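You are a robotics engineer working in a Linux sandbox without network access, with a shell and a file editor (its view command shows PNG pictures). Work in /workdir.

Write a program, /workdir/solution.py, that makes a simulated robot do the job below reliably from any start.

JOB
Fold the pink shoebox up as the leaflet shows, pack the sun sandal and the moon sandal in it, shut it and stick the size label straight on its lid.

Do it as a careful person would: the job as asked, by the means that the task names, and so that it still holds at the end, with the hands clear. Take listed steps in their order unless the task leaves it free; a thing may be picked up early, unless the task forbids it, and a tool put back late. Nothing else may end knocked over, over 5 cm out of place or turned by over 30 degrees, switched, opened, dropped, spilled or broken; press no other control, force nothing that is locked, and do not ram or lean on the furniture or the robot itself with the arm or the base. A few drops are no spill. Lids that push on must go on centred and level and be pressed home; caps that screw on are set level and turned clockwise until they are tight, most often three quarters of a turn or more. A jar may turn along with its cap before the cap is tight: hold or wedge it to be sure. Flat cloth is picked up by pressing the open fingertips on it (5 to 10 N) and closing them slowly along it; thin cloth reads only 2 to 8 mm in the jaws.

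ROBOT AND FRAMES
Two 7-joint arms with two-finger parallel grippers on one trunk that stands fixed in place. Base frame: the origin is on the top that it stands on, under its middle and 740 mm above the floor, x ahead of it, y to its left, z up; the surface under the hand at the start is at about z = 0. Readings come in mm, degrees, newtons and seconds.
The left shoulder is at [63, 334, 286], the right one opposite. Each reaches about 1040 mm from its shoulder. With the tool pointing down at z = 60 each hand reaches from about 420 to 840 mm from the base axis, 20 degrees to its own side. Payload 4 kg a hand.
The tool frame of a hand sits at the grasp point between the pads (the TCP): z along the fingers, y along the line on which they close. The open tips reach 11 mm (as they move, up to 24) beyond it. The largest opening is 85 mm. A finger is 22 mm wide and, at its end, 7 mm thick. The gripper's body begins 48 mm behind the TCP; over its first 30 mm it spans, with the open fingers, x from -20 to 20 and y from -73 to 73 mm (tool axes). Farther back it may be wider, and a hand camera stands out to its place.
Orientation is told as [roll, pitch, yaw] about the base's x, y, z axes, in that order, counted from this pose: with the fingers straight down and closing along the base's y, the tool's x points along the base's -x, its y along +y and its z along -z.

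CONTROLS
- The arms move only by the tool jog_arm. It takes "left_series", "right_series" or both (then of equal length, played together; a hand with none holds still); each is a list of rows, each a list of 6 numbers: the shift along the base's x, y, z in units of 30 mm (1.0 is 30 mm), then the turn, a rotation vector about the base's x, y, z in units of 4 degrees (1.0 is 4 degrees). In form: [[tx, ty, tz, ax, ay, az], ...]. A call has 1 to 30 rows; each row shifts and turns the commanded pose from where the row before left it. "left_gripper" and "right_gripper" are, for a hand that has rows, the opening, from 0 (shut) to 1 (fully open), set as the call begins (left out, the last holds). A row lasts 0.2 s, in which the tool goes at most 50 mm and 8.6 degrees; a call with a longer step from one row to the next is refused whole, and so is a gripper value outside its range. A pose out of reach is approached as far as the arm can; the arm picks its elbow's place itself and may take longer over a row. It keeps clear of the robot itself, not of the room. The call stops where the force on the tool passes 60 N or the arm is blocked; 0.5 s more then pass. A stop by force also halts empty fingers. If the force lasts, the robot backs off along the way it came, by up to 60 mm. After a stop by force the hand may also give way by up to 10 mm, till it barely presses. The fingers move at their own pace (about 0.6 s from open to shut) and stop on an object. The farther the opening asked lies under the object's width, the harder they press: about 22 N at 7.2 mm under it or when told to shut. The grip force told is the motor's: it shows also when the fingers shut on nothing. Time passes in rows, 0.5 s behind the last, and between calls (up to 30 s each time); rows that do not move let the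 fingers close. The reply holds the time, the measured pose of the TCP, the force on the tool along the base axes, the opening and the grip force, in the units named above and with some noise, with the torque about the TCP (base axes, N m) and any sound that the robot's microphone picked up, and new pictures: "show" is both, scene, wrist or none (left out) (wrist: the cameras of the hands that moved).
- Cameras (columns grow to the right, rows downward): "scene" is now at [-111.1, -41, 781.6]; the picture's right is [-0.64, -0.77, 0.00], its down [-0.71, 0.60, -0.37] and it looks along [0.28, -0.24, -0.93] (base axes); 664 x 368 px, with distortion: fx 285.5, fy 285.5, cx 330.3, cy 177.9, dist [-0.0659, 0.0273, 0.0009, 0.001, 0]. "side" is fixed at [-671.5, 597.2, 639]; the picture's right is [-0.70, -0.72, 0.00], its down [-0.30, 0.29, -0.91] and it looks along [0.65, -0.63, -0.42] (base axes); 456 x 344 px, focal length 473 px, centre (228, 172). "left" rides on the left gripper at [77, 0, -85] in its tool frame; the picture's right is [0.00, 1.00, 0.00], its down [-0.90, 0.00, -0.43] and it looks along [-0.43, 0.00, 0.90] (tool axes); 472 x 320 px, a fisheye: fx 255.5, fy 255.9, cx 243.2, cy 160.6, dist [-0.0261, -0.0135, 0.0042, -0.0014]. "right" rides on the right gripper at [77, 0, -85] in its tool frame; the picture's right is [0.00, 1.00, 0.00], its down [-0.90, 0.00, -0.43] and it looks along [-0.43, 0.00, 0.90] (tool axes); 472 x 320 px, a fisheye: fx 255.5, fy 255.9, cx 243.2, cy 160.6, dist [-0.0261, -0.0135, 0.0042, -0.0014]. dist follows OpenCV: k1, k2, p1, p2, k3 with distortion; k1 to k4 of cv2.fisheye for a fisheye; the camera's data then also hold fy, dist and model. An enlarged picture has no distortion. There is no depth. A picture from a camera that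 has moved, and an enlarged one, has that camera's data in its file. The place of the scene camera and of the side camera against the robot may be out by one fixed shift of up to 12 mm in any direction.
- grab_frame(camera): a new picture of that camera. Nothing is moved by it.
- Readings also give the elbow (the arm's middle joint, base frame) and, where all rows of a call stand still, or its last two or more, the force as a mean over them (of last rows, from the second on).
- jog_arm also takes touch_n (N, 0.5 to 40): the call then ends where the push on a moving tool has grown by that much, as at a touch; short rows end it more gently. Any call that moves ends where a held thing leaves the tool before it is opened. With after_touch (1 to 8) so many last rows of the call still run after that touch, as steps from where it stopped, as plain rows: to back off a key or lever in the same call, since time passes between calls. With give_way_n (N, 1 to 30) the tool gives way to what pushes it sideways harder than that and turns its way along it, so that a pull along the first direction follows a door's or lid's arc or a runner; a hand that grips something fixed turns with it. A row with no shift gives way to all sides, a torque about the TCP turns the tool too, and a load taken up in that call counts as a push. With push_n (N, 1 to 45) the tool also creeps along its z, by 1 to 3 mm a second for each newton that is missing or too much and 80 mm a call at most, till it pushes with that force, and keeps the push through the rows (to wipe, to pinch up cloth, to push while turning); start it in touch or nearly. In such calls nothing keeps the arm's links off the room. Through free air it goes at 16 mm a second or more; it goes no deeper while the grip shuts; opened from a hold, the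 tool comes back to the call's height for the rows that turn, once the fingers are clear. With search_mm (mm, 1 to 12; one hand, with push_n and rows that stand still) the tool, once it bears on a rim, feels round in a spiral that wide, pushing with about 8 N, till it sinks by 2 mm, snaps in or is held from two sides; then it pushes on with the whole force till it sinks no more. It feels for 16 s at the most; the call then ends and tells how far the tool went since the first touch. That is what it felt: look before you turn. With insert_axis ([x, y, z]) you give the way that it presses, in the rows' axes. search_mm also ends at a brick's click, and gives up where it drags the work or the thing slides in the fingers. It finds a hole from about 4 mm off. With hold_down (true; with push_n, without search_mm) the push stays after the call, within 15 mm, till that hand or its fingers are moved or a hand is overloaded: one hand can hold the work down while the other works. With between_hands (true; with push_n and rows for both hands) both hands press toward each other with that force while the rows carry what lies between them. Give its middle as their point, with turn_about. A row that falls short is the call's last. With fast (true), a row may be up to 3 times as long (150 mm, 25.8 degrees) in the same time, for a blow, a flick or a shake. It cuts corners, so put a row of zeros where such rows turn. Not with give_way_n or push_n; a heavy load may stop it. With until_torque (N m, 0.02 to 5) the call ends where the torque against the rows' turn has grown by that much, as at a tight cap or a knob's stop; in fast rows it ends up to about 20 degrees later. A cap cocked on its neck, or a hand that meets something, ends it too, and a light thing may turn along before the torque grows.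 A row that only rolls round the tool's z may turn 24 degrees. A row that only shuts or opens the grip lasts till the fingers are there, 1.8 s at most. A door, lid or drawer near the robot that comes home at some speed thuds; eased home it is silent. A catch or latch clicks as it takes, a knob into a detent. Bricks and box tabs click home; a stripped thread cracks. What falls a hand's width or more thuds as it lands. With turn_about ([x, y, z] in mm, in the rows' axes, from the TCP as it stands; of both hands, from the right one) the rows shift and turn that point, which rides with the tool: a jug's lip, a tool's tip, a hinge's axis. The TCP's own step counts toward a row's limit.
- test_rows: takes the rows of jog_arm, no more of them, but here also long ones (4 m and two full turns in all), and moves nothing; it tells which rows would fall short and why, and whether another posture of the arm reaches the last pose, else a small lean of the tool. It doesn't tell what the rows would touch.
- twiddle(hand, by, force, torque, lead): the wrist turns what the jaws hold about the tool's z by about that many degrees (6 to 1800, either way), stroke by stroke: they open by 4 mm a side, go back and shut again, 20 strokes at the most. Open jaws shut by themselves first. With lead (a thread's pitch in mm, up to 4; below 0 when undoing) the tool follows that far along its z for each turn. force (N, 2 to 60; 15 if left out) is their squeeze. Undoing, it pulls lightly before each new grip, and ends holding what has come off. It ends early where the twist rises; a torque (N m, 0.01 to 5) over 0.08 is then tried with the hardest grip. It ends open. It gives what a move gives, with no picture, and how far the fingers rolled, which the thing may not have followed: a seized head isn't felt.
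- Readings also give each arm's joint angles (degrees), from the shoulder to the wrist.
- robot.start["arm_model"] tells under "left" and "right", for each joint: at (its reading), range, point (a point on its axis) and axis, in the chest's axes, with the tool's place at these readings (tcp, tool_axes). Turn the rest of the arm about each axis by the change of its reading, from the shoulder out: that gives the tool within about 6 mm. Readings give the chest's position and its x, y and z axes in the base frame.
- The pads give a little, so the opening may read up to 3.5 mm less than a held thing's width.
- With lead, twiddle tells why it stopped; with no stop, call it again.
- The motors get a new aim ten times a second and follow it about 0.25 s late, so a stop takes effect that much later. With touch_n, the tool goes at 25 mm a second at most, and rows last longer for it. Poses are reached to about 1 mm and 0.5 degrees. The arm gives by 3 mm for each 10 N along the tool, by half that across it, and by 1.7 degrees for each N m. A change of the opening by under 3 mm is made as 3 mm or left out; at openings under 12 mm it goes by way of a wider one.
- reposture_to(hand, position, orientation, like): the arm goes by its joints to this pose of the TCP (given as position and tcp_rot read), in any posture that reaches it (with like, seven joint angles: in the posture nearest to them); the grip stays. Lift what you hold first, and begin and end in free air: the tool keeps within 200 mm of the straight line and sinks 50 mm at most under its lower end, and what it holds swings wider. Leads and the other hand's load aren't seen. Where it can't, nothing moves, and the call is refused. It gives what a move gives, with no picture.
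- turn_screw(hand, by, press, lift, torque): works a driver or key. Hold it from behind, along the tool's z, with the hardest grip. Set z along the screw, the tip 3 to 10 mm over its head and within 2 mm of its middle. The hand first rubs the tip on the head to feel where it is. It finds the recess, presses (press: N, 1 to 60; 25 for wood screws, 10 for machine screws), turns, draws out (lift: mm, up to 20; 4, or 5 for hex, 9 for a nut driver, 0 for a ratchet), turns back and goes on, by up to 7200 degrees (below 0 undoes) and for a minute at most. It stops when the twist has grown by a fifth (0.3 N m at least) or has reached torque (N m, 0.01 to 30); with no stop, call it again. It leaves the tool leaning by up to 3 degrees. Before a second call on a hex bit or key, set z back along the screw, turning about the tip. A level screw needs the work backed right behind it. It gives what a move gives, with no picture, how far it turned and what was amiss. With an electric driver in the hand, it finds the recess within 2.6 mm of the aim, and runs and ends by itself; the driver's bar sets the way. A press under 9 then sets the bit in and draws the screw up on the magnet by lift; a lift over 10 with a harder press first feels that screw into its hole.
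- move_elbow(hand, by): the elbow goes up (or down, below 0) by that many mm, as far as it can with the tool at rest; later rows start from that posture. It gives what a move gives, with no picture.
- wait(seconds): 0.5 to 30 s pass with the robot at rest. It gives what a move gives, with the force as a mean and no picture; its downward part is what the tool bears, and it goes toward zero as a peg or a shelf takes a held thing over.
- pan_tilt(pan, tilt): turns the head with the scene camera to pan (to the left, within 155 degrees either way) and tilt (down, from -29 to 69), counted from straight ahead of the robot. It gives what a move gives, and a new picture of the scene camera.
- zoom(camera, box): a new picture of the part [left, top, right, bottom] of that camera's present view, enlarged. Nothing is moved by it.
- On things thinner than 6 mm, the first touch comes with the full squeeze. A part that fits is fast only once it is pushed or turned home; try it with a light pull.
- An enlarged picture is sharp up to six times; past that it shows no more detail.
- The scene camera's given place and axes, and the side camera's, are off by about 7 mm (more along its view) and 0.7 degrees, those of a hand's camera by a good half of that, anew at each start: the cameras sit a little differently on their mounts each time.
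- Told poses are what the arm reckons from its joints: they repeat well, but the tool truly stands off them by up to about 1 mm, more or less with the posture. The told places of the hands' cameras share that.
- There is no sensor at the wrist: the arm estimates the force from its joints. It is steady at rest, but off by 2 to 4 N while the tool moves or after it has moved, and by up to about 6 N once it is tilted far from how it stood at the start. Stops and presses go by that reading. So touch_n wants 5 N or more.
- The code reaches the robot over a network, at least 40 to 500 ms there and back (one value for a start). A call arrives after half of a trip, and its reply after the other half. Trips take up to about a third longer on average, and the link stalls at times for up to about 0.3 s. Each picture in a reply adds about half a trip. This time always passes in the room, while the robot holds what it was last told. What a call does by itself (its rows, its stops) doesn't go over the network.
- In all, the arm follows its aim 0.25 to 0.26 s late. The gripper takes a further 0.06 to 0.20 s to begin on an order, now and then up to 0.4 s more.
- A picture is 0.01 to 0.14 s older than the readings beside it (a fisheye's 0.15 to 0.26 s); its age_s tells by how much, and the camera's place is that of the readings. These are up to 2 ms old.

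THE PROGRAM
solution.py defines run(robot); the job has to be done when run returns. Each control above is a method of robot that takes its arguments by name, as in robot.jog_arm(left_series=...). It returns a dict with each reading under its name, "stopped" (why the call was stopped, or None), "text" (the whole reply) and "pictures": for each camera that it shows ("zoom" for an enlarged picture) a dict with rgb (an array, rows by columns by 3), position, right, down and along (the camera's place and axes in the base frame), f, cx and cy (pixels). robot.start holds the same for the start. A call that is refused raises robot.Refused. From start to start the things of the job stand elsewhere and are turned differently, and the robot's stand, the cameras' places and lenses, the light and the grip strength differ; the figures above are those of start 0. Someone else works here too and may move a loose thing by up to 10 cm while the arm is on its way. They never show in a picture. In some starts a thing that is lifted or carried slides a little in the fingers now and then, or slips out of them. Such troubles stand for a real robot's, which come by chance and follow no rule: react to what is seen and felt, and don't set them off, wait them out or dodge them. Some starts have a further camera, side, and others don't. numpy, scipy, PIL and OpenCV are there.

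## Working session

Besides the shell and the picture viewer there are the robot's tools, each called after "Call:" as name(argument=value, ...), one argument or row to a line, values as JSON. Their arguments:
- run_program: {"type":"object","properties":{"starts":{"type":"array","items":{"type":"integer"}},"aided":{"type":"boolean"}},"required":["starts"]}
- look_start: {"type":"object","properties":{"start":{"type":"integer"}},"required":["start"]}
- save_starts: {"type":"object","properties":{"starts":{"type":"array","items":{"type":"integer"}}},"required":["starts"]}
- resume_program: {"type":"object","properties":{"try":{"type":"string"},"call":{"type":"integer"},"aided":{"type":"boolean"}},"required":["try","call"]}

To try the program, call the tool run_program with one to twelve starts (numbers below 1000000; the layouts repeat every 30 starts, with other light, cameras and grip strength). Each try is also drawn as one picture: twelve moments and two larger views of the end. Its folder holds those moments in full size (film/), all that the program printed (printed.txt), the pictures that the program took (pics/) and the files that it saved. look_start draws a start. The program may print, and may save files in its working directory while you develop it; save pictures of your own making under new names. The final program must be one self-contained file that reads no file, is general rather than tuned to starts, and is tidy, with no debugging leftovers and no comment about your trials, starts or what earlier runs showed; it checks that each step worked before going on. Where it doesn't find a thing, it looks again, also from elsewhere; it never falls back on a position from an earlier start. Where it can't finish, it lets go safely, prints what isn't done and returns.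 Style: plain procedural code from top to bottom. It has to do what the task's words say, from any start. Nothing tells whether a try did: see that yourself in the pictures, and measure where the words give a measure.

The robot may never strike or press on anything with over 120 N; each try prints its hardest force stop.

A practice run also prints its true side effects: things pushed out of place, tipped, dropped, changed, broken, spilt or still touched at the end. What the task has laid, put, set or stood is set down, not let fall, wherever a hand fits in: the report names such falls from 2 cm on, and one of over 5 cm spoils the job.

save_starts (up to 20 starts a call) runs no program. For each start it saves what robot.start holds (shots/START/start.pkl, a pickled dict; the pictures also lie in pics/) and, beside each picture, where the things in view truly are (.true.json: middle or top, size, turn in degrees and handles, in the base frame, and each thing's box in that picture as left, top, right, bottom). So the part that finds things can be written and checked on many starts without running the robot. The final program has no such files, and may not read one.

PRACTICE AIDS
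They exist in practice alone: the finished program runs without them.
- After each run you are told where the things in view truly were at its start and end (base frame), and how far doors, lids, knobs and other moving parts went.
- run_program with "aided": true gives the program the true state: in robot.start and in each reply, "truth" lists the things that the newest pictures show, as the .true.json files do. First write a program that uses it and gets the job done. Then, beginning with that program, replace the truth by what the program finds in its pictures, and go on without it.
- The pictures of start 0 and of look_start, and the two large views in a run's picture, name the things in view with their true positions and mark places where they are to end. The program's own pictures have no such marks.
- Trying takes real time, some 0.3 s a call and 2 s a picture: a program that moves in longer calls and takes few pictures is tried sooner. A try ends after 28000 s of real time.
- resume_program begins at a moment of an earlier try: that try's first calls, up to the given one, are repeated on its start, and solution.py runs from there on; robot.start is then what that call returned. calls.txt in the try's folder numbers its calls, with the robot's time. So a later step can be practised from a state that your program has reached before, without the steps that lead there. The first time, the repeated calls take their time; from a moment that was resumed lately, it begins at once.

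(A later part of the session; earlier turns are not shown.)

```bash
cd /workdir && cat src/c_see.py src/c_fit.py
```

```text
# ---------------------------------------------------------------- pictures

MAST_BALLS = np.array([(0, 0, 25, 62), (40, 0, 95, 45), (-20, 0, 95, 45), (-80, 0, 95, 45)]
                      + [(-5 - 0.21 * z, 0, 100 + z, 32) for z in range(30, 640, 30)], float)


def lens(picture, local):
    """Pixels of points that are given along the camera's right, down and line of sight."""
    x, y, z = np.moveaxis(local, -1, 0)
    radius, k = np.hypot(x, y) + 1e-9, picture.get('dist')
    angle = np.arctan2(radius, z)
    if picture.get('model') == 'fisheye':
        near = np.minimum(angle, 1.3) ** 2
        scale = angle * (1 + near * (k[0] + near * (k[1] + near * (k[2] + near * k[3])))) / radius
        x, y = x * scale, y * scale
    else:
        scale = np.tan(np.minimum(angle, 1.1)) / radius
        x, y = x * scale, y * scale
        if k is not None:
            r2 = x * x + y * y
            scale = 1 + r2 * (k[0] + r2 * (k[1] + r2 * k[4]))
            x, y = (x * scale + 2 * k[2] * x * y + k[3] * (r2 + 2 * x * x),
                    y * scale + k[2] * (r2 + 2 * y * y) + 2 * k[3] * x * y)
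    return np.stack([picture['f'] * x + picture['cx'], picture.get('fy', picture['f']) * y + picture['cy']], -1)


def project(picture, points):
    return lens(picture, (np.asarray(points, float) - picture['pose'][0]) @ picture['pose'][1])


def rays(picture, pixels):
    """The directions in which these pixels look."""
    matrix = np.array([(picture['f'], 0, picture['cx']), (0, picture.get('fy', picture['f']), picture['cy']), (0, 0, 1)])
    flat = np.asarray(pixels, float).reshape(-1, 1, 2)
    undistort = cv2.fisheye.undistortPoints if picture.get('model') == 'fisheye' else cv2.undistortPoints
    flat = undistort(flat, matrix, np.array(picture.get('dist', [0] * 4), float))[:, 0]
    local = at_height(flat, 1)
    return ((local / np.linalg.norm(local, axis=1)[:, None]) @ picture['pose'][1].T).reshape(np.shape(pixels)[:-1] + (3,))


def pick(image, pixels):
    """The image's values at any array of pixels, zero outside it."""
    flat = np.clip(pixels, -9, 2000).reshape(-1, 2).astype(np.float32)
    rows = np.resize(flat, (len(flat) // 512 + 1, 512, 2))
    values = cv2.remap(image.astype(np.float32, copy=False), rows, None, cv2.INTER_LINEAR)
    return values.reshape((-1,) + image.shape[2:])[:len(flat)].reshape(pixels.shape[:-1] + image.shape[2:])


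def unhidden(picture):
    """Which pixels look past the robot itself."""
    height, width = picture['rgb'].shape[:2]
    sights = rays(picture, np.stack(np.meshgrid(np.arange(1.5, width, 4), np.arange(1.5, height, 4)), -1))
    balls = [arm_balls(hand, reading(hand, 'joint angles'), float(reading(hand, 'opening'))) for hand in HANDS]
    centres = np.vstack([centres for centres, _ in balls] + [MAST_BALLS[:, :3]]) - picture['pose'][0]
    radii = np.concatenate([1.2 * radii + 2 for _, radii in balls] + [MAST_BALLS[:, 3]])
    squares = np.sum(centres ** 2, 1) - radii ** 2
    clear = np.all(sights @ centres[squares > 0].T < np.sqrt(squares[squares > 0]), -1)
    clear &= sights @ picture['pose'][1][:, 2] > 0.55
    return cv2.resize(clear.astype(np.float32), (width, height)) > 0.9


def along_edges(corners, count):
    """Points at even steps along each edge of a polygon."""
    shares = np.arange(count)[:, None] / count
    return (corners[:, None] + shares * (np.roll(corners, -1, 0) - corners)[:, None]).reshape(-1, corners.shape[1])


def silhouette(picture, faces):
    """The pixels that some flat faces cover."""
    mask = np.zeros(picture['rgb'].shape[:2], np.uint8)
    for face in faces:
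        points = along_edges(face, 8)
        ahead = (points - picture['pose'][0]) @ picture['pose'][1][:, 2] > 0
        if ahead.sum() > 2:
            cv2.fillPoly(mask, [np.round(16 * project(picture, points[ahead])).astype(np.int32)], 1, shift=4)
    return mask > 0


def developed(picture, camera):
    """A picture with its camera's pose and what its pixels show by their colour."""
    axes = np.c_[picture['right'], picture['down'], picture['along']]
    picture = {**picture, 'camera': camera, 'told': (np.array(picture['position'], float), axes)}
    picture['pose'] = mounted(picture, WORLD['mounts'][camera])
    smooth = cv2.GaussianBlur(picture['rgb'].astype(np.float32), (0, 0), 0.7) + 4
    red, blue = np.log(smooth[..., 0] / smooth[..., 1]), np.log(smooth[..., 2] / smooth[..., 1])
    light, clear = smooth.mean(-1), unhidden(picture)
    cool = cv2.GaussianBlur(blue - red, (0, 0), 1)
    bluish = clear & (cool > 0.08) & (light > 60) & (blue > 0)
    if camera not in WORLD['tints'] and bluish.mean() > 0.08:
        WORLD['tints'][camera] = np.median(red[bluish]) + 0.1, np.median(blue[bluish]) - 0.09
    tint = WORLD['tints'].get(camera, (0, 0))
    red, blue, cool = red - tint[0], blue - tint[1], cool + tint[0] - tint[1]
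    table = clear & (cool > 0.11) & (blue > 0.03) & (light > 45)
    usual = np.median(light[table]) if table.mean() > 0.02 else 125
    plain = clear & ~silhouette(picture, WORLD['poster'])
    grey = plain & (np.abs(red) < 0.15) & (np.abs(blue) < 0.15)
    picture.update(clear=clear, plain=plain, light=light, rosy=np.clip(red, -0.1, 0.4), shade=np.log(light),
                   table=table & (light > 0.7 * usual) & (light < 1.45 * usual),
                   pink=(red > np.interp(smooth[..., 0], (240, 256), (0.15, 0.07))) & (red < 0.6) & (blue > -0.09) & (light > 45),
                   red=plain & (red > 0.56) & (blue > -0.22) & (light > 25),
                   yellow=clear & (red < 0.45) & (blue < -0.25 - red),
                   white=grey & (light > 1.3 * usual), dark=grey & (light < 0.82 * usual))
    mark_card(picture, red, (cool > 0.13) & (blue > 0.035) & (light > 50))
    return picture


def mark_card(picture, red, blue):
    """Note how much each pixel speaks for or against card, and where an edge of the card would show."""
    pink, clear = picture['pink'], picture['clear']
    usual = np.median(picture['light'][pink & clear]) if (pink & clear).any() else 200
    pink = np.uint8(pink & (clear | (red > 0.22) & (picture['light'] > 0.5 * usual)))
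    labels, _ = ndimage.label(cv2.morphologyEx(pink, cv2.MORPH_OPEN, np.ones((3, 3))))
    printed = clear & ~picture['plain']
    pink = (np.bincount(labels.ravel(), ~printed.ravel()) > 0.2 * np.bincount(labels.ravel()) + 30)[labels] & (labels > 0)
    sandal = cv2.dilate(np.uint8(picture['red'] & (red > 0.65) | picture['yellow']), np.ones((7, 7)))
    unknown = cv2.morphologyEx(np.uint8(~pink & ~blue & (~clear | picture['pink'])), cv2.MORPH_OPEN, np.ones((5, 5))) | sandal
    picture['card'] = np.where(unknown, 0, np.where(pink, 1, np.where(blue, -1, -0.4)))
    picture['sharp'] = np.float32(cv2.dilate(unknown, np.ones((7, 7)), borderType=cv2.BORDER_CONSTANT, borderValue=1) == 0)


def mounted(picture, mount):
    """The camera's pose if it sits on its mount by this shift and turn off the told one."""
    return compose(picture['told'], (mount[:3], Rotation.from_rotvec(np.radians(mount[3:])).as_matrix()))


# ---------------------------------------------------------------- the room

def patch(middle, half, cell):
    """A square grid of points round a middle, rows along y and columns along x."""
    steps = np.arange(-half, half + cell / 2, cell)
    return middle + np.stack(np.meshgrid(steps, steps, [0]), -1)[:, :, 0]


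CELL = 5.0
GRID = patch(vec(150, 0, 0), 1350, CELL)
SANDALS = ('sun sandal', 'moon sandal')
SANDAL = np.array([(s * x, s * y) for s in (1, -1) for x, y in
                   ((63, 6), (55, 16), (30, 22), (-30, 22), (-55, 16), (-63, 6))], float)
LABEL, FEEDER, FEEDER_TOP = rectangle(-46, 46, -46, 46), rectangle(-60, 60, -22, 96), 75.5


def cell_of(points, grid=GRID):
    """Where points lie in a chart, as column and row."""
    return (np.asarray(points)[..., :2] - grid[0, 0, :2]) / (grid[0, 1, 0] - grid[0, 0, 0])


def chart(pictures, names, grid=GRID):
    """For each name and each point of a grid, the share of the pictures seeing the point that show this there."""
    sums = 0
    for picture in pictures:
        pixels, sharpness = project(picture, grid), picture['f'] ** 2 / np.sum((grid - picture['pose'][0]) ** 2, -1)
        sums += sharpness * np.array([pick(picture[name] * picture['clear'], pixels) for name in ('clear',) + names])
    return sums[1:] / np.maximum(sums[0], 0.01)


def covered(outlines, pose=ORIGIN, grid=GRID):
    """The cells of a grid that lie under some outlines."""
    mask = np.zeros(grid.shape[:2], np.uint8)
    for outline in outlines:
        corners = cell_of(place(pose, at_height(outline, 0)), grid)
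        cv2.fillPoly(mask, [np.round(16 * corners).astype(np.int32)], 1, shift=4)
    return mask > 0


def best_match(grid, parts, yaws):
    """The level pose in which parts, each some outlines and a chart of gains, gather the most, and that sum."""
    cell = grid[0, 1, 0] - grid[0, 0, 0]
    size = max(np.linalg.norm(outline, axis=1).max() for outlines, _ in parts for outline in outlines)
    stamp, best = patch(np.zeros(3), cell * np.ceil(size / cell), cell), (ORIGIN, -np.inf)
    for yaw in yaws:
        sums = sum(cv2.filter2D(np.float32(gains), -1, np.float32(covered(outlines, level_pose(0, 0, yaw), stamp)),
                                borderType=cv2.BORDER_CONSTANT) for outlines, gains in parts) * cell ** 2
        if sums.max() > best[1]:
            best = (grid.reshape(-1, 3)[np.argmax(sums)], turn(Z, yaw)), sums.max()
    return best


def disc(radius):
    return cv2.getStructuringElement(cv2.MORPH_ELLIPSE, (2 * int(radius / CELL) + 1,) * 2)


def opened(mask, radius):
    return cv2.morphologyEx(mask.astype(np.uint8), cv2.MORPH_OPEN, disc(radius)) > 0


def grown(mask, radius):
    return cv2.dilate(mask.astype(np.uint8), disc(radius)) > 0


def best_stretch(places, gains):
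    """The interval of places over which the gains add up to the most."""
    sums = np.r_[0, np.cumsum(np.bincount(((places - places.min()) / CELL).astype(int), gains))]
    end = np.argmax(sums - np.minimum.accumulate(sums))
    return places.min() + CELL * np.array([np.argmin(sums[:end + 1]), end])


def find_table(top, seen):
    """The table's middle, with x along its length, and its half length and half depth."""
    labels, _ = ndimage.label(opened(top, 15))
    cells = GRID[(np.bincount(labels.ravel()) > 1500)[labels] & (labels > 0)]
    if not len(cells):
        raise RuntimeError('the table is not to be seen')
    _, sizes, yaw = cv2.minAreaRect(cells[:, :2].astype(np.float32))
    axes = turn(Z, yaw + 90 * (sizes[0] < sizes[1]))
    local, gains = GRID @ axes, np.where(top, 1, -0.3 * seen)
    spans = [np.percentile(cells @ axes[:, 0], (0, 100)), None]
    for i in (1, 0, 1):
        inside = (local[..., 1 - i] > spans[1 - i][0]) & (local[..., 1 - i] < spans[1 - i][1])
        spans[i] = best_stretch(local[inside, i], gains[inside])
    return (axes @ vec(*np.mean(spans, 1), 0), axes), *np.diff(spans)[:, 0] / 2


def map_room(pictures):
    """Find the table, the leaflet at its back, the walls round it and all else that lies on it."""
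    seen, blue, pink, light = chart(pictures, ('clear', 'table', 'pink', 'light'))
    seen, top = seen > 0.5, (blue > 0.6 / len(pictures)) | opened(pink > 0.3, 65)
    table, length, depth = find_table(top, seen)
    outline = rectangle(-length, length, -depth, depth)
    gains = np.where(covered([outline], table) & ~top, seen, -1.0)
    foot = rectangle(-212, 212, -97, 97)
    leaflet, _ = best_match(GRID, [([foot], gains), ([rectangle(-212, 212, -170, -97)], top)],
                            yaw_of(table) + np.r_[-21:22:3, 159:202:3])
    table = compose(table, level_pose(0, 0, 180 * (place(inverse(table), leaflet[0])[1] < 0)))
    solids = WORLD['solids']
    solids['leaflet'] = prism(compose(leaflet, (0 * X, np.c_[Y, Z, X])), [(-100, 0), (100, 0), (0, 275)], -215, 215)
    WORLD['poster'] = [place(leaflet, [(-225, y, 0), (225, y, 0), (225, 0, 280), (-225, 0, 280)]) for y in (-90, 90)]
    solids['wall'] = prism(table, rectangle(-3000, 3000, depth, 3000), -700, 2000)
    solids['aisle'] = prism(table, rectangle(-3000, 3000, -3000, -depth - 450), -700, 2000)
    for end in (1, -1):
        beyond = light[seen & covered([rectangle(length + 40, length + 300, -depth + 50, depth) * (end, 1)], table)]
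        low = len(beyond) > 500 and np.percentile(beyond, 15) < 0.6 * np.percentile(beyond, 90)
        solids['end', end] = prism(table, rectangle(length + 300 * low, 3000, -3000, 3000) * (end, 1), -700, 2000)
        solids['next table', end] = prism(table, rectangle(length, 3000, -depth, 3000) * (end, 1), -700, 90)
    WORLD['table'] = prism(table, outline, -1000, 1000)
    WORLD['bare'] = top | np.any([np.linalg.norm(GRID - foot * (1, 1, 0), axis=-1) < 110
                                  for foot in (vec(20, 0, 0), vec(-70, 0, 0), *SHOULDER.values())], 0)
    mark_bare(grown(covered([foot], leaflet), 15))


def mark_bare(cells):
    """Note cells as free of clutter, and for every cell how far off the nearest clutter is."""
    WORLD['bare'] |= cells
    clutter = opened(covered([WORLD['table']['outline']], WORLD['table']['pose']) & ~WORLD['bare'], 15)
    WORLD['elbow room'] = CELL * np.minimum(cv2.distanceTransform(np.uint8(~clutter), cv2.DIST_L2, 5), 200)


def find_blank(pictures):
    grid = GRID[::2, ::2]
    seen, pink = chart(pictures, ('clear', 'pink'), grid)
    pose, area = best_match(grid, [([panel[3] for panel in PANELS.values()], 2 * pink - seen)], range(0, 360, 3))
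    return pose if area > 40000 else None


def find_sandals(pictures, grid=GRID):
    """Up to two sandals in a grid: each one's pose and the area of yellow on it."""
    red, yellow, blue, pink = chart(pictures, ('red', 'yellow', 'table', 'pink'), grid + 14 * Z)
    gains, found = np.where(distance_to(WORLD['table'], grid) < 0, red + yellow - 0.5 * (blue + pink), 0), []
    for _ in SANDALS:
        pose, _ = best_match(grid, [([SANDAL], gains)], range(0, 180, 10))
        pose, area = best_match(grid, [([SANDAL], gains)], yaw_of(pose) + np.arange(-6, 7, 2))
        if area > 600:
            under = covered([SANDAL], pose, grid)
            found.append((pose, yellow[under].mean()))
            gains[under] = -0.5
    return found


def find_label(pictures, grid=GRID):
    """The label on its feeder: a white square with the feeder's dark top behind it."""
    white, dark, blue = chart(pictures, ('white', 'dark', 'table'), grid + FEEDER_TOP * Z)
    white, dark = np.where(distance_to(WORLD['table'], grid) < 0, [white, dark], 0)
    parts = [([LABEL], 2 * white - blue), ([1.5 * LABEL], -white), ([rectangle(-58, 58, 48, 94)], dark - blue)]
    pose, _ = best_match(grid, parts, range(0, 360, 10))
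    pose, _ = best_match(grid, parts, yaw_of(pose) + np.arange(-6, 7, 2))
    return shifted(pose, FEEDER_TOP * Z) if white[covered([LABEL], pose, grid)].mean() > 0.25 else None


def find_sheet(pictures, frame):
    """The label where it lies within a little of a pose, in that pose's plane, or None."""
    grid = patch(np.zeros(3), 90, 1)
    white, pink, blue = chart(pictures, ('white', 'pink', 'table'), place(frame, grid))
    parts = [([LABEL], white - 0.5)]
    pose, _ = best_match(grid, parts, range(-24, 25, 3))
    pose, _ = best_match(grid, parts, yaw_of(pose) + np.arange(-2, 2.1, 0.5))
    return compose(frame, pose) if white[covered([LABEL], pose, grid)].mean() > 0.35 else None
# ---------------------------------------------------------------- fitting the box to pictures
# A state is the box's x, y and yaw, the angle of each fold, and each camera's shift and turn on its mount.

FOLDS, CAMERAS = list(PANELS)[1:], ('scene',) + HANDS
SHAPE = 3 + len(FOLDS)
CORNERS = np.array([at_height(np.pad(panel[3], ((0, 8 - len(panel[3])), (0, 0)), 'edge'), CARD / 2) for panel in PANELS.values()])


def hangs_on(name, fold):
    return name is not None and (name == fold or hangs_on(PANELS[name][0], fold))


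def edge_marks():
    """Points along the edges of all panels: the panel's number, the point, and the edge's outward normal."""
    marks = []
    for number, (_, _, _, outline) in enumerate(PANELS.values()):
        for a, b, normal in zip(outline, np.roll(outline, -1, 0), outward_normals(outline)):
            count = int(np.linalg.norm(b - a) / 8)
            marks += [(number, *(a + (i + 0.5) / count * (b - a)), CARD / 2, *normal, 0) for i in range(count)]
    marks = np.array(marks)
    return marks[:, 0].astype(int), marks[:, 1:4], marks[:, 4:]


CARRIES = np.array([[hangs_on(name, fold) for fold in FOLDS] for name in PANELS])
MARK_PANELS, MARKS, MARK_NORMALS = edge_marks()


def shape_of(state):
    """The origin, axes and corners of all panels in a state."""
    poses = panel_poses(dict(zip(FOLDS, state[3:])), level_pose(*state[:3])).values()
    origins, axes = np.array([pose[0] for pose in poses]), np.array([pose[1] for pose in poses])
    return origins, axes, origins[:, None] + CORNERS @ np.swapaxes(axes, 1, 2)


def cast(shape, eye, sights):
    """The panel that each line of sight meets first, and how far off; infinitely far if it meets none."""
    corners, normals = shape[2] - eye, shape[1][..., 2]
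    fans = np.cross(corners, np.roll(corners, -1, 1))
    fans *= np.sign(np.sum(fans.sum(1) * corners[:, 0], 1))[:, None, None]
    sights = np.float32(sights.T)
    inside = (np.float32(fans).reshape(-1, 3) @ sights).reshape(len(fans), 8, -1).min(1) >= 0
    nearness = inside * (np.float32(normals / np.sum(normals * corners[:, 0], 1)[:, None]) @ sights)
    return nearness.argmax(0), 1 / np.maximum(nearness.max(0), 1e-9)


def sampled(picture):
    """Lines of sight on and round the pink in a picture, with how much each speaks for card and its shade."""
    step = picture['rgb'].shape[1] // 90
    rows, columns = np.nonzero(cv2.dilate(np.uint8(picture['card'][2::step, 2::step] > 0), np.ones((17, 17))))
    rows, columns = (2 + step * values[picture['card'][2 + step * rows, 2 + step * columns] != 0] for values in (rows, columns))
    return picture['pose'][0], rays(picture, np.c_[columns, rows]), picture['card'][rows, columns], picture['shade'][rows, columns]


def misfit(state, views):
    """How many lines of sight speak plainly against a state, and how much more by their shade."""
    shape, wrong, uneven = shape_of(state), 0, 0
    for eye, sights, card, shade in views:
        panel, far = cast(shape, eye, sights)
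        against = np.abs(card[(far < 5000) != (card > 0)])
        wrong += np.sum(against == 1)
        both = (far < 5000) & (card > 0)
        panel, shade = panel[both], shade[both]
        means = np.bincount(panel, shade) / np.maximum(np.bincount(panel), 1)
        uneven += against[against < 1].sum() + np.minimum(6 * (shade - means[panel]) ** 2, 0.8).sum()
    return wrong, uneven


def climb(state, spread, views):
    """Search round a state, by steps from its spread down to small ones. Returns the cost and the state found."""
    def cost(trial):
        return sum(misfit(trial, views)) + 4 * np.log1p(((trial - start)[:SHAPE] / spread) ** 2).sum()

    start, moves = state, np.eye(len(state))[:SHAPE]
    moves[2] = np.r_[np.radians(60) * turn(Z, state[2])[:2, 0], 1, 0 * state[3:]] / 3
    sizes = [max(9, spread[0])] * 3 + list(spread[3:])
    for i, name in enumerate(FOLDS):
        if name in ('lid', 'tuck') or name[0] == 'inner':
            parent = 3 + i - 1 - (name[0] == 'inner')
            moves = np.vstack([moves, moves[parent] - moves[3 + i]])
            sizes.append(sizes[parent])
    least = cost(state)
    for step in (48, 24, 12, 6, 3):
        for _ in range(4):
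            before = least
            for change in moves[np.array(sizes) >= max(4, 0.7 * step)]:
                for trial in (state + step * change, state - step * change):
                    if (value := cost(trial)) < least:
                        least, state = value, trial
                        break
            if least == before:
                break
    return least, state


def edge_errors(state, picture, reach):
    """How many pixels each visible edge point is off the edge in the picture, its weight, and how that changes
    with the box's part of the state and with the camera's mount."""
    origins, axes, _ = shape = shape_of(state)
    eye, camera = picture['pose']
    normals, outward = axes[MARK_PANELS, :, 2], (axes[MARK_PANELS] @ MARK_NORMALS[..., None])[..., 0]
    points = origins[MARK_PANELS] + (axes[MARK_PANELS] @ MARKS[..., None])[..., 0]
    points += CARD / 2 * np.sign(np.sum((eye - points) * normals, 1))[:, None] * normals
    far, pixels = np.linalg.norm(points - eye, axis=1), project(picture, points)
    slopes = np.stack([project(picture, points + 0.5 * axis) - project(picture, points - 0.5 * axis) for axis in (X, Y, Z)], -1)
    aside = np.cross(np.cross(normals, outward), points - eye)
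    aside *= (np.sign(np.sum(aside * outward, 1)) / np.linalg.norm(aside, axis=1))[:, None]
    along = (slopes @ np.cross(normals, outward)[..., None])[..., 0]
    stretch = np.linalg.norm(along, axis=1) + 1e-9
    along /= stretch[:, None]
    across = along[:, ::-1] * (1, -1)
    across *= np.sign(np.einsum('ij,ijk,ik->i', across, slopes, aside))[:, None]
    beyond, gap = cast(shape, eye, (points + 3 * aside - eye) / far[:, None])
    shown = (cast(shape, eye, (points - eye) / far[:, None])[1] > far - 3) & (gap > far - 8)
    shown &= (gap > far + 12) | (np.abs(np.sum(normals * axes[beyond, :, 2], 1)) < 0.8)
    shown &= (pick(picture['sharp'], pixels) > 0.99) & ((points - eye) @ camera[:, 2] > 0.5 * far)
    points, pixels, along, across, slopes, outline = (v[shown] for v in (points, pixels, along, across, slopes, gap > 5000))
    offsets = np.arange(-reach - 3, reach + 4)
    strip = pixels[:, None, None] + offsets[:, None, None] * across[:, None, None] + vec(-2, 0, 2)[:, None] * along[:, None, None]
    rosy, shade, sharp = (pick(picture[name], strip) for name in ('rosy', 'shade', 'sharp'))
    paler = (rosy[:, :-2] - rosy[:, 2:]).mean(-1)
    strength = np.where(outline[:, None], paler, np.abs(shade[:, :-2] - shade[:, 2:]).mean(-1) / 2 + np.abs(paler) / 2)
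    strength = ndimage.gaussian_filter1d(strength, 0.7, axis=1)
    a, b, c = strength[:, :-2], strength[:, 1:-1], strength[:, 2:]
    merit = np.where((b > a) & (b >= c), np.clip(b / 0.08 - 0.25, 0, 1), 0) * (sharp.min(-1)[:, 2:-2] > 0.99)
    best = np.arange(len(b)), np.argmax(merit * (1 + 2 * b) / (1 + (offsets[2:-2] / reach) ** 2), 1)
    errors = offsets[2:-2][best[1]] + 0.5 * (c - a)[best] / np.maximum((2 * b - a - c)[best], 1e-6)
    pulls = np.einsum('ij,ijk->ik', across, slopes)
    hinges = np.array([(origins[i] + axes[i] @ PANELS[name][1], axes[i] @ PANELS[name][2]) for i, name in enumerate(FOLDS, 1)])
    moments = np.radians(np.cross(points, pulls))
    by_box = np.c_[pulls[:, :2], np.radians(np.cross(points - origins[0], pulls))[:, 2],
                   CARRIES[MARK_PANELS[shown]] * (moments @ hinges[:, 1].T + np.radians(pulls) @ np.cross(hinges[:, 0], hinges[:, 1]).T)]
    by_mount = -np.c_[pulls @ camera, np.radians(np.cross(points - eye, pulls)) @ camera]
    scatter = 0.6 + 0.5 * np.linalg.norm(pulls, axis=1)
    weights = merit[best] * np.minimum(stretch[shown], 1) * np.where(outline, 1, 0.5) / (3 * scatter) ** 2
    return errors, weights / (1 + (errors / (scatter + reach / 4)) ** 2) ** 2, by_box, by_mount


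def polish(state, guess, doubts, pictures, reaches):
    """Bring the edges of a state onto those in the pictures, near a guess. Returns the state and its covariance.
    Each picture's camera may also stand a little off by itself, as the arm's joints do not tell its place exactly."""
    count = len(state)
    state, guess = (np.r_[values, np.zeros(6 * len(pictures))] for values in (state, guess))
    firmness = np.diag(np.r_[np.zeros(count), np.tile(np.repeat((0.6, 0.1), 3), len(pictures)) ** -2.0])
    firmness[:count, :count] = np.linalg.inv(doubts)
    for reach in reaches:
        normal, pull = firmness.copy(), firmness @ (guess - state)
        for i, picture in enumerate(pictures):
            mount, own = SHAPE + 6 * CAMERAS.index(picture['camera']) + np.arange(6), count + 6 * i + np.arange(6)
            picture['pose'] = mounted(picture, state[mount] + state[own])
            errors, weights, by_box, by_mount = edge_errors(state, picture, reach)
            jacobian = np.zeros((len(errors), len(state)))
            jacobian[:, :SHAPE], jacobian[:, mount], jacobian[:, own] = by_box, by_mount, by_mount
            normal += jacobian.T * weights @ jacobian
            pull += jacobian.T @ (weights * errors)
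        state = state + np.linalg.solve(normal, pull)
    return state[:count], np.linalg.inv(normal)[:count, :count]


def present_state(folds):
    return np.r_[box_spot(), [folds[name] for name in FOLDS], np.ravel([WORLD['mounts'][camera] for camera in CAMERAS])]


def fit_box(pictures, earlier, doubt):
    """Fit the box to pictures; its folds may be as expected or as they were earlier. Returns whether it fits."""
    pictures = [picture for picture in pictures if np.sum(picture['card'] > 0) > 500]
    views = [sampled(picture) for picture in pictures]
    pink, guess = sum(np.sum(view[2] > 0) for view in views), present_state(WORLD['folds'])
    worked = np.abs(guess - present_state(earlier))[3:SHAPE] > 0
    loose = np.where(worked, 20, np.where(CARRIES[1:] @ worked, 10, np.where(np.abs(guess[3:SHAPE]) > 10, 2.5, 0.7)))
    loose[[FOLDS.index(name) for side in (1, -1) if earlier['outer', side] > 80 for name in squared_by(side)]] = 0.01
    for doubt, loose in ((doubt, loose), (max(doubt, 50), np.maximum(loose, 4 * np.minimum(loose, 3)))):
        spread = np.r_[doubt, doubt, doubt / 3, loose]
        starts = [guess, present_state(earlier)][:1 + worked.any()]
        state = min((climb(start, spread, views) for start in starts), key=lambda found: found[0])[1]
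        spread = np.r_[np.maximum(spread, np.abs(state - guess)[:SHAPE]), np.repeat((1, 0.1, 0.1, 0.02, 0.1, 0.02), 3)]
        state, doubts = polish(state, guess, WORLD['doubts'] + np.diag(spread ** 2), pictures, (12, 12, 8, 5, 3, 3))
        WORLD['misfit'] = misfit(state, [sampled(picture) for picture in pictures])[0] / max(pink, 1)
        if pink > 300 and WORLD['misfit'] < 0.07:
            WORLD['sd'] = np.sqrt(np.diag(doubts))
            WORLD.update(box=level_pose(*state[:3]), doubts=doubts, mounts=dict(zip(CAMERAS, state[SHAPE:].reshape(3, 6))))
            WORLD['folds'].update(zip(FOLDS, state[3:SHAPE]))
            for side in (1, -1):
                if WORLD['folds']['outer', side] > 80:
                    WORLD['folds'].update(dict.fromkeys(squared_by(side), 90))
            doubts[:SHAPE] = doubts[:, :SHAPE] = 0
            return True
    return False


def fit_blank(pictures):
    WORLD['doubts'] = np.diag(np.r_[np.zeros(SHAPE), np.repeat((8, 0.7, 3, 0.4, 3, 0.4), 3)] ** 2)
    return fit_box(pictures, WORLD['folds'], 20)
```

```bash
cd /workdir && cat src/c_look.py src/d_place.py
```

```text
# ---------------------------------------------------------------- looking

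EYE, GAZE, NECK = vec(77, 0, -85), vec(-0.2, 0, 0.98), vec(-155, 0, 830)
NOTHING = np.zeros((0, 4))


def hand_picture(hand):
    return developed(note(WORLD['robot'].grab_frame(camera=hand))['pictures'][hand], hand)


def head_picture(pan, tilt):
    reply = note(WORLD['robot'].pan_tilt(pan=float(np.clip(pan, -110, 110)), tilt=float(min(tilt, 69))))
    WORLD['head view'] = developed(reply['pictures']['scene'], 'scene')
    return WORLD['head view']


def close_up(points):
    """An enlarged picture of some points from the head, which turns to them if it has to."""
    view, off = WORLD['head view'], points.mean(0) - NECK
    size = np.array(view['rgb'].shape[1::-1])
    if np.any(np.abs(project(view, points) - size / 2) > size / 2 - 10):
        view = head_picture(heading(off), heading((np.hypot(*off[:2]), -off[2])))
    pixels = np.clip(project(view, points), 12, size - 12)
    box = np.r_[pixels.min(0) - 12, pixels.max(0) + 12].astype(int)
    return developed(note(WORLD['robot'].zoom(camera='scene', box=box.tolist()))['pictures']['zoom'], 'scene')


def look_ways(target, distance, hands=HANDS, used=()):
    """Ways to point a hand's camera down at a target, if possible turned otherwise than in some used pictures."""
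    ways = []
    for spin, tilt, lean in itertools.product(range(0, 360, 30), (0, 20, -20), (0, 25, -25)):
        axes = turn(Z, spin) @ turn(Y, tilt) @ turn(X, lean) @ DOWN
        alike = sum(max(0, 0.5 + axes[:, 1] @ picture['pose'][1][:, 0]) for picture in used)
        ways.append(way([(target - axes @ (EYE + distance * GAZE), axes)], 85, (abs(tilt) + abs(lean)) / 4 + 60 * alike, hands, False))
    return ways


def look_over(target, distance, hands=HANDS, used=()):
    """A list with a picture of a target from a hand above it; it is empty if no hand gets there."""
    for share in (1, 1.3, 0.75):
        try:
            hand = get_ready(pairings(look_ways(target, share * distance, hands, used)))[0]['hand']
        except RuntimeError:
            continue
        picture = hand_picture(hand)
        mark_bare(chart([picture], ('table',))[0] > 0.9)
        return [picture]
    return []


def note_thing(name, pose):
    WORLD['things'][name] = pose
    WORLD['solids'].pop(name, None)
    if name == 'size label':
        WORLD['solids'][name] = prism(pose, rectangle(-60, 60, -46, 96), -FEEDER_TOP, 0)
    elif not packed(name):
        WORLD['solids'][name] = prism(pose, SANDAL, 0, 28)
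    if name in WORLD['solids']:
        mark_bare(grown(covered([WORLD['solids'][name]['outline']], pose), 25 if name in SANDALS else 55))


def find(name, pictures, grid):
    """The pose of a thing that the pictures show on a grid, or None."""
    if name in SANDALS:
        return next((pose for pose, yellow in find_sandals(pictures, grid) if (yellow > 0.012) == (name == 'sun sandal')), None)
    return find_label(pictures, grid) if name == 'size label' else find_blank(pictures)


def glance(name, hand):
    """Whether a hand's camera, from where it is, finds a thing near its last place."""
    pose = find(name, [hand_picture(hand)], patch(WORLD['things'][name][0] * (1, 1, 0), 170, 2))
    if pose and name in SANDALS and pose[1][:, 0] @ WORLD['things'][name][1][:, 0] < 0:
        pose = compose(pose, level_pose(0, 0, 180))
    if pose:
        note_thing(name, pose)
    return bool(pose)


def least_known(pictures, tried):
    """The middle of the largest part of the table within reach that no hand's camera has seen, and its area."""
    reach = np.min([np.linalg.norm(GRID - SHOULDER[hand], axis=-1) for hand in HANDS], 0) < 900
    unknown = reach & (distance_to(WORLD['table'], GRID) < 0) & ~WORLD['bare']
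    close = [picture for picture in pictures if picture['camera'] in HANDS]
    if close:
        unknown &= chart(close, ('clear',))[0] < 0.5
    areas = cv2.blur(np.float32(unknown), (50, 50)) * 250 ** 2
    for point in tried:
        areas[np.linalg.norm(GRID - point, axis=-1) < 200] = -1
    return GRID.reshape(-1, 3)[np.argmax(areas)], areas.max()


def search(name, pictures):
    """Find a thing in these pictures, or in more that are added to them, and take a close look at it."""
    tried = []
    for _ in range(10):
        guess = find(name, pictures, GRID)
        if guess and all(np.linalg.norm(guess[0] - point) > 40 for point in tried):
            tried.append(guess[0])
            close = look_over(place(guess, 90 * Y), 340) if name == 'shoebox' else look_over(guess[0], 230)
            pictures += close
            pose = close and find(name, close, patch(guess[0] * (1, 1, 0), 170, 2))
            if pose:
                return pose
        else:
            tried.append(least_known(pictures, tried)[0])
            pictures += look_over(tried[-1], 380)
    raise RuntimeError(f'the {name} is not to be found')


def seek(name):
    """Find a thing again, near its last place or anywhere."""
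    last = WORLD['things'][name][0]
    hand = min(HANDS, key=lambda hand: np.linalg.norm(tool_pose(hand)[0] - last))
    if not glance(name, hand):
        note_thing(name, search(name, look_over(last, 300) + [head_picture(pan, 62) for pan in (-90, 0, 90)]))


def survey():
    """Map the room, find the things of the job and set the hands' cameras true on the flat blank."""
    pictures = [head_picture(pan, 62) for pan in (0, -55, -110, 55, 110)]
    pictures += [hand_picture(hand) for hand in HANDS]
    map_room(pictures)
    WORLD['box'] = search('shoebox', pictures)
    views = pictures[-1:]
    for hand in 2 * HANDS:
        used = [view for view in views if view['camera'] == hand]
        if len(used) < 2:
            views += look_over(place(WORLD['box'], 90 * Y), 340, (hand,), used)
    pictures += views[1:]
    fit_blank(views)
    for name in ('size label',) + SANDALS:
        note_thing(name, search(name, pictures))
    pictures += [head_picture(pan, 69) for pan in (90, 0, -90)]
    tried = []
    for _ in range(4):
        map_room(pictures)
        mark_bare(grown(covered([panel[3] for panel in PANELS.values()], WORLD['box']), 25))
        for name, pose in WORLD['things'].items():
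            note_thing(name, pose)
        point, area = least_known(pictures, tried)
        if area < 12000 or len(tried) == 3:
            break
        tried.append(point)
        pictures += look_over(point, 380)


def look_at_box(expected=None, doubt=4.0):
    """Fit the box to new pictures, starting from what is expected of it. Returns how far off that it stands,
    or infinity if the hands had to leave their places for a better look."""
    before, earlier = WORLD['box'], dict(WORLD['folds'])
    WORLD['folds'].update(expected or {})
    points = place(before, box_points([{}]))
    pictures = [hand_picture(hand) for hand in HANDS] + [close_up(points)]
    if fit_box(pictures, earlier, doubt):
        return strayed(WORLD['box'], before, PANELS['base'][3])
    pictures = []
    for hands in (HANDS, HANDS, HANDS):
        pictures += look_over(points.mean(0), 380, hands, pictures)
        if len(pictures) > 1 and fit_box(pictures, earlier, 70):
            return np.inf
    WORLD['folds'] = earlier
    raise RuntimeError('the box cannot be made out')
# ---------------------------------------------------------------- where to work

TOOL_LINE, TOOL_RADII = vec(12, -65, -140, -220, -HAND), vec(12, 32, 45, 42, 58, 48, 68)


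def thinned(points, step):
    """The indices of points that are kept when only one is left in each cube of this size."""
    return np.sort(np.unique(np.round(points / step), axis=0, return_index=True)[1])


def box_points(changes):
    """Points along the card's edges, in the box's frame, for each of some changes to its folds."""
    points = np.vstack([place(pose, at_height(along_edges(PANELS[name][3], 3), 0)) for folds in changes
                        for name, pose in panel_poses({**WORLD['folds'], **folds}).items()])
    points = points[np.argsort(-np.linalg.norm(points - points.mean(0), axis=1))]
    return points[thinned(points, 55)]


def spread_over(spots, points):
    """Points of the box's frame for each of many spots (x, y, yaw) of the box."""
    turned = points.reshape(-1, 3) @ about_z(-np.radians(spots[:, 2]))
    return (turned + (spots * (1, 1, 0))[:, None]).reshape((len(spots),) + points.shape)


def room_at(spots, points):
    """The room that the card has at each spot; what lies flat may reach under the robot's feet."""
    corners = spread_over(spots, at_height(PANELS['base'][3], 0))
    room = -distance_to(WORLD['table'], corners).max(1)
    for some in np.array_split(points, 6):
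        alive = room > -30
        world = spread_over(spots[alive], some)
        high = some[:, 2] > 6
        space = free_space(world, [])
        space[:, ~high] = np.minimum(space[:, ~high], 45 - distance_to(WORLD['table'], world[:, ~high]))
        space[:, high] = np.minimum(space[:, high], beside_posts(world[:, high]))
        room[alive] = np.minimum(room[alive], space.min(1))
    return room


def beside_posts(points):
    """How far points are from the robot's three posts."""
    return np.min([beside_post(hand, points) for hand in HANDS] + [distance_to(solid, points) for solid in MAST], 0)


def rough_reach(hand, ways, spots, count):
    """A quick guess at each way's cost at each spot, with the balls of the arm halfway through it."""
    ways = [w for w in ways if hand in w['hands']]
    if not ways:
        return np.zeros(0, int), np.zeros(0), np.zeros((0, count, len(TOOL_RADII), 3))
    tracks = [evenly(w['poses'], count) for w in ways]
    lines = np.array([positions[:, None] + TOOL_LINE[:, None] * axes[:, None, :, 2] for positions, axes in tracks])
    kept = thinned(lines[:, :, ::4].reshape(len(ways), -1), 30)
    lines = spread_over(spots, lines[kept])
    span = np.linalg.norm(lines[..., -1, :] - SHOULDER[hand], axis=-1)
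    spot, index = np.nonzero(np.all((span > 255) & (span < 728), -1))
    lines, span = lines[spot, index], span[spot, index][..., None]
    out = (lines[..., -1, :] - SHOULDER[hand]) / span
    ahead = (span ** 2 + UPPER_ARM ** 2 - FOREARM ** 2) / (2 * span)
    rise = np.sqrt((UPPER_ARM ** 2 - ahead ** 2) / (1.0001 - out[..., 2:] ** 2))
    elbow = SHOULDER[hand] + ahead * out + rise * (Z - out[..., 2:] * out)
    forearm, tool = lines[..., -1, :] - elbow, lines[..., 0, :] - lines[..., -1, :]
    bend = np.degrees(np.arccos(np.clip(np.sum(forearm * tool, -1) / FOREARM / np.ptp(TOOL_LINE), -1, 1))).max(1)
    centres = np.concatenate([lines, np.stack([elbow + forearm / 2, elbow], -2)], -2)
    room = (np.minimum(free_space(centres), beside_posts(centres)) - TOOL_RADII).min((1, 2))
    costs = (np.array([w['cost'] for w in ways])[kept][index] + np.maximum(0, 45 - room) + np.maximum(0, bend - 103)
             + np.maximum(0, span.max((1, 2)) - 700) / 2 + np.maximum(0, 290 - span.min((1, 2))) / 3)
    good = (room > 10) & (bend < 116)
    return spot[good], costs[good], centres[good]


def rough_costs(job, spots):
    """A quick guess at how awkward a job is at each spot."""
    costs = np.full(len(spots), np.inf)
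    for hand in HANDS:
        spot, cost, centres = rough_reach(hand, job['ways'], spots, 8)
        if job['holds']:
            other_spot, other_cost, others = rough_reach(OTHER[hand], job['holds'], spots, 3)
            first, last = np.searchsorted(other_spot, spot), np.searchsorted(other_spot, spot, 'right')
            work = np.repeat(np.arange(len(spot)), last - first)
            held = np.arange(len(work)) - np.cumsum(last - first)[work] + last[work]
            a, b = np.float32(centres[:, 1::2].reshape(len(spot), 28, 3))[work], np.float32(others[:, 1])[held]
            squares = np.sum(a ** 2, -1)[:, :, None] + np.sum(b ** 2, -1)[:, None] - 2 * a @ np.swapaxes(b, 1, 2)
            gap = ((np.sqrt(np.abs(squares)) - TOOL_RADII).min(2) - np.tile(TOOL_RADII, 4)).min(1)
            spot, cost = spot[work], cost[work] + other_cost[held] + np.where(gap > 15, np.maximum(0, 60 - gap), np.inf)
        np.minimum.at(costs, spot, cost)
    return costs


SPOT_STEP, SPOT_SCALE = vec(20, 20, 10), vec(1, 1, 5)
LATTICE = np.stack(np.mgrid[-28:29, -28:29, -18:19], -1).reshape(-1, 3)


def box_spot():
    return vec(*WORLD['box'][0][:2], yaw_of(WORLD['box']))


def without(names, action, *arguments):
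    """Work something out as if some things were not on the table."""
    solids = WORLD['solids']
    WORLD['solids'] = {name: solid for name, solid in solids.items() if name not in names}
    try:
        return action(*arguments)
    finally:
        WORLD['solids'] = solids


def travels():
    """The spots that the box can slide to, the length of the way to each, and the spot before it on that way."""
    spots = box_spot() + LATTICE * SPOT_STEP
    room = room_at(spots, box_points([{}]))
    kept = room > min(0, room[len(room) // 2] - 12)
    a, b = KDTree(LATTICE[kept]).query_pairs(1.8, output_type='ndarray').T
    spots, room = spots[kept], room[kept]
    lengths = np.linalg.norm((spots[a] - spots[b]) * SPOT_SCALE, axis=1) * (1 + np.maximum(0, 40 - room[a] - room[b]) / 10)
    graph = sparse.csr_matrix((lengths, (a, b)), (len(spots),) * 2)
    return spots, *sparse.csgraph.dijkstra(graph, False, kept[:len(kept) // 2].sum(), True)


def path_to(goal):
    """Spots, from the present one on, between which the box can slide straight."""
    spots, far, before = travels()
    chain = [np.argmin(np.linalg.norm(wrap_spots(spots - goal) * SPOT_SCALE, axis=1) + 0.1 * far)]
    while before[chain[0]] >= 0:
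        chain.insert(0, before[chain[0]])
    chain, points = list(spots[chain]), box_points([{}])
    chain.append(chain[-1] + wrap_spots(goal - chain[-1]))
    path = [chain.pop(0)]
    while chain:
        needs = np.minimum.accumulate(np.minimum(room_at(np.array(path[-1:] + chain), points), 18))[1:] - 4
        rooms = [room_at(np.linspace(path[-1], spot, 12), points).min() for spot in chain]
        last = np.max(np.nonzero(rooms >= needs)[0], initial=0)
        path, chain = path + [chain[last]], chain[last + 1:]


def wrap_spots(spots):
    return np.concatenate([spots[..., :2], wrap(spots[..., 2:])], -1)


def along_path(path, share, count):
    """Spots at even steps along the first share of a path."""
    marks = np.r_[0, np.cumsum(np.linalg.norm(np.diff(path, axis=0) * SPOT_SCALE, axis=1))]
    return np.stack([np.interp(np.linspace(0, share * marks[-1], count), marks, column) for column in path.T], -1)


def pairings_at(spot, task):
    """The pairings for a task if the box stood at a spot."""
    box, WORLD['box'] = WORLD['box'], level_pose(*spot)
    job = job_for(task)
    found = pairings(job['ways'], job['holds'], WORLD['box'], job['card'], job['swept'])
    WORLD['box'] = box
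    return found


def apart(spots, others):
    """How far each of some spots is from each of some others."""
    return np.linalg.norm(wrap_spots(spots[..., None, :] - others) * SPOT_SCALE, axis=-1)


def table_spots(count):
    """Spots drawn by chance from the part of the table that the arms reach."""
    spots = WORLD['random'].uniform((-700, -900, -180), (900, 900, 180), (count, 3))
    return spots[distance_to(WORLD['table'], spots * (1, 1, 0)) < -60]


def spot_costs(job, spots):
    room = without(SANDALS, room_at, spots, job['spread'])
    costs = np.where(room > 5, np.maximum(0, 25 - room) / 2 + WORLD['fuss'] * (room_at(spots, job['spread']) < 5), np.inf)
    costs[room > 5] += without(SANDALS, rough_costs, job, spots[room > 5])
    return costs


def best_of(spots, costs, check, wanted):
    """The index of the best spot that passes a full check, and the pairings that the check gave."""
    costs, plans = costs.copy(), []
    for _ in range(25):
        if len(plans) == wanted or not np.isfinite(costs).any():
            break
        best = np.argmin(costs)
        found = check(spots[best])
        plans += [(costs[best] + pairing[0] / 2, best, found) for pairing in found[:1]]
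        costs += (2 if found else 8) * (apart(spots[best], spots) < 70)
        costs[best] = np.inf
    return min(plans, key=lambda plan: plan[0])[1:] if plans else (None, [])


def plan_spots(task, jobs):
    """A spot for each of the coming jobs, with few moves between them, and the pairing for the first."""
    near, far, _ = without(SANDALS, travels)
    stages, later, later_costs = [], np.zeros((0, 3)), np.zeros(0)
    for job in jobs[::-1]:
        fresh = WORLD['random'].permutation(near[np.isfinite(far)]) if job is jobs[0] else table_spots(120000)
        fresh = fresh[without(SANDALS, room_at, fresh, job['spread']) > 5]
        fresh = fresh[np.argsort(apart(box_spot(), fresh) * WORLD['random'].uniform(0.2, 1, len(fresh)))[:400]]
        spots = np.vstack([box_spot(), fresh, later[:250]])
        costs, nexts = spot_costs(job, spots), None
        if len(later):
            lengths = apart(spots, later)
            onward = later_costs + lengths / 40 + 12 * (lengths > 0)
            costs, nexts = costs + onward.min(1), onward.argmin(1)
        if job is jobs[0]:
            lengths = far[KDTree(near * SPOT_SCALE).query((box_spot() + wrap_spots(spots - box_spot())) * SPOT_SCALE)[1]]
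            costs += lengths / 40 + 12 * (apart(box_spot(), spots) > 0)
        order = np.argsort(costs)[:np.isfinite(costs).sum()]
        later, later_costs = spots[order], costs[order]
        stages = [(later, nexts[order])] + stages if nexts is not None else [(later, order)]
    index, found = best_of(later, later_costs, lambda spot: without(SANDALS, pairings_at, spot, task), 3)
    if not found:
        raise RuntimeError('there is no place on the table where the hands can do it')
    plan = []
    for spots, nexts in stages:
        plan, index = plan + [spots[index]], nexts[index]
    return plan, found[0]
```

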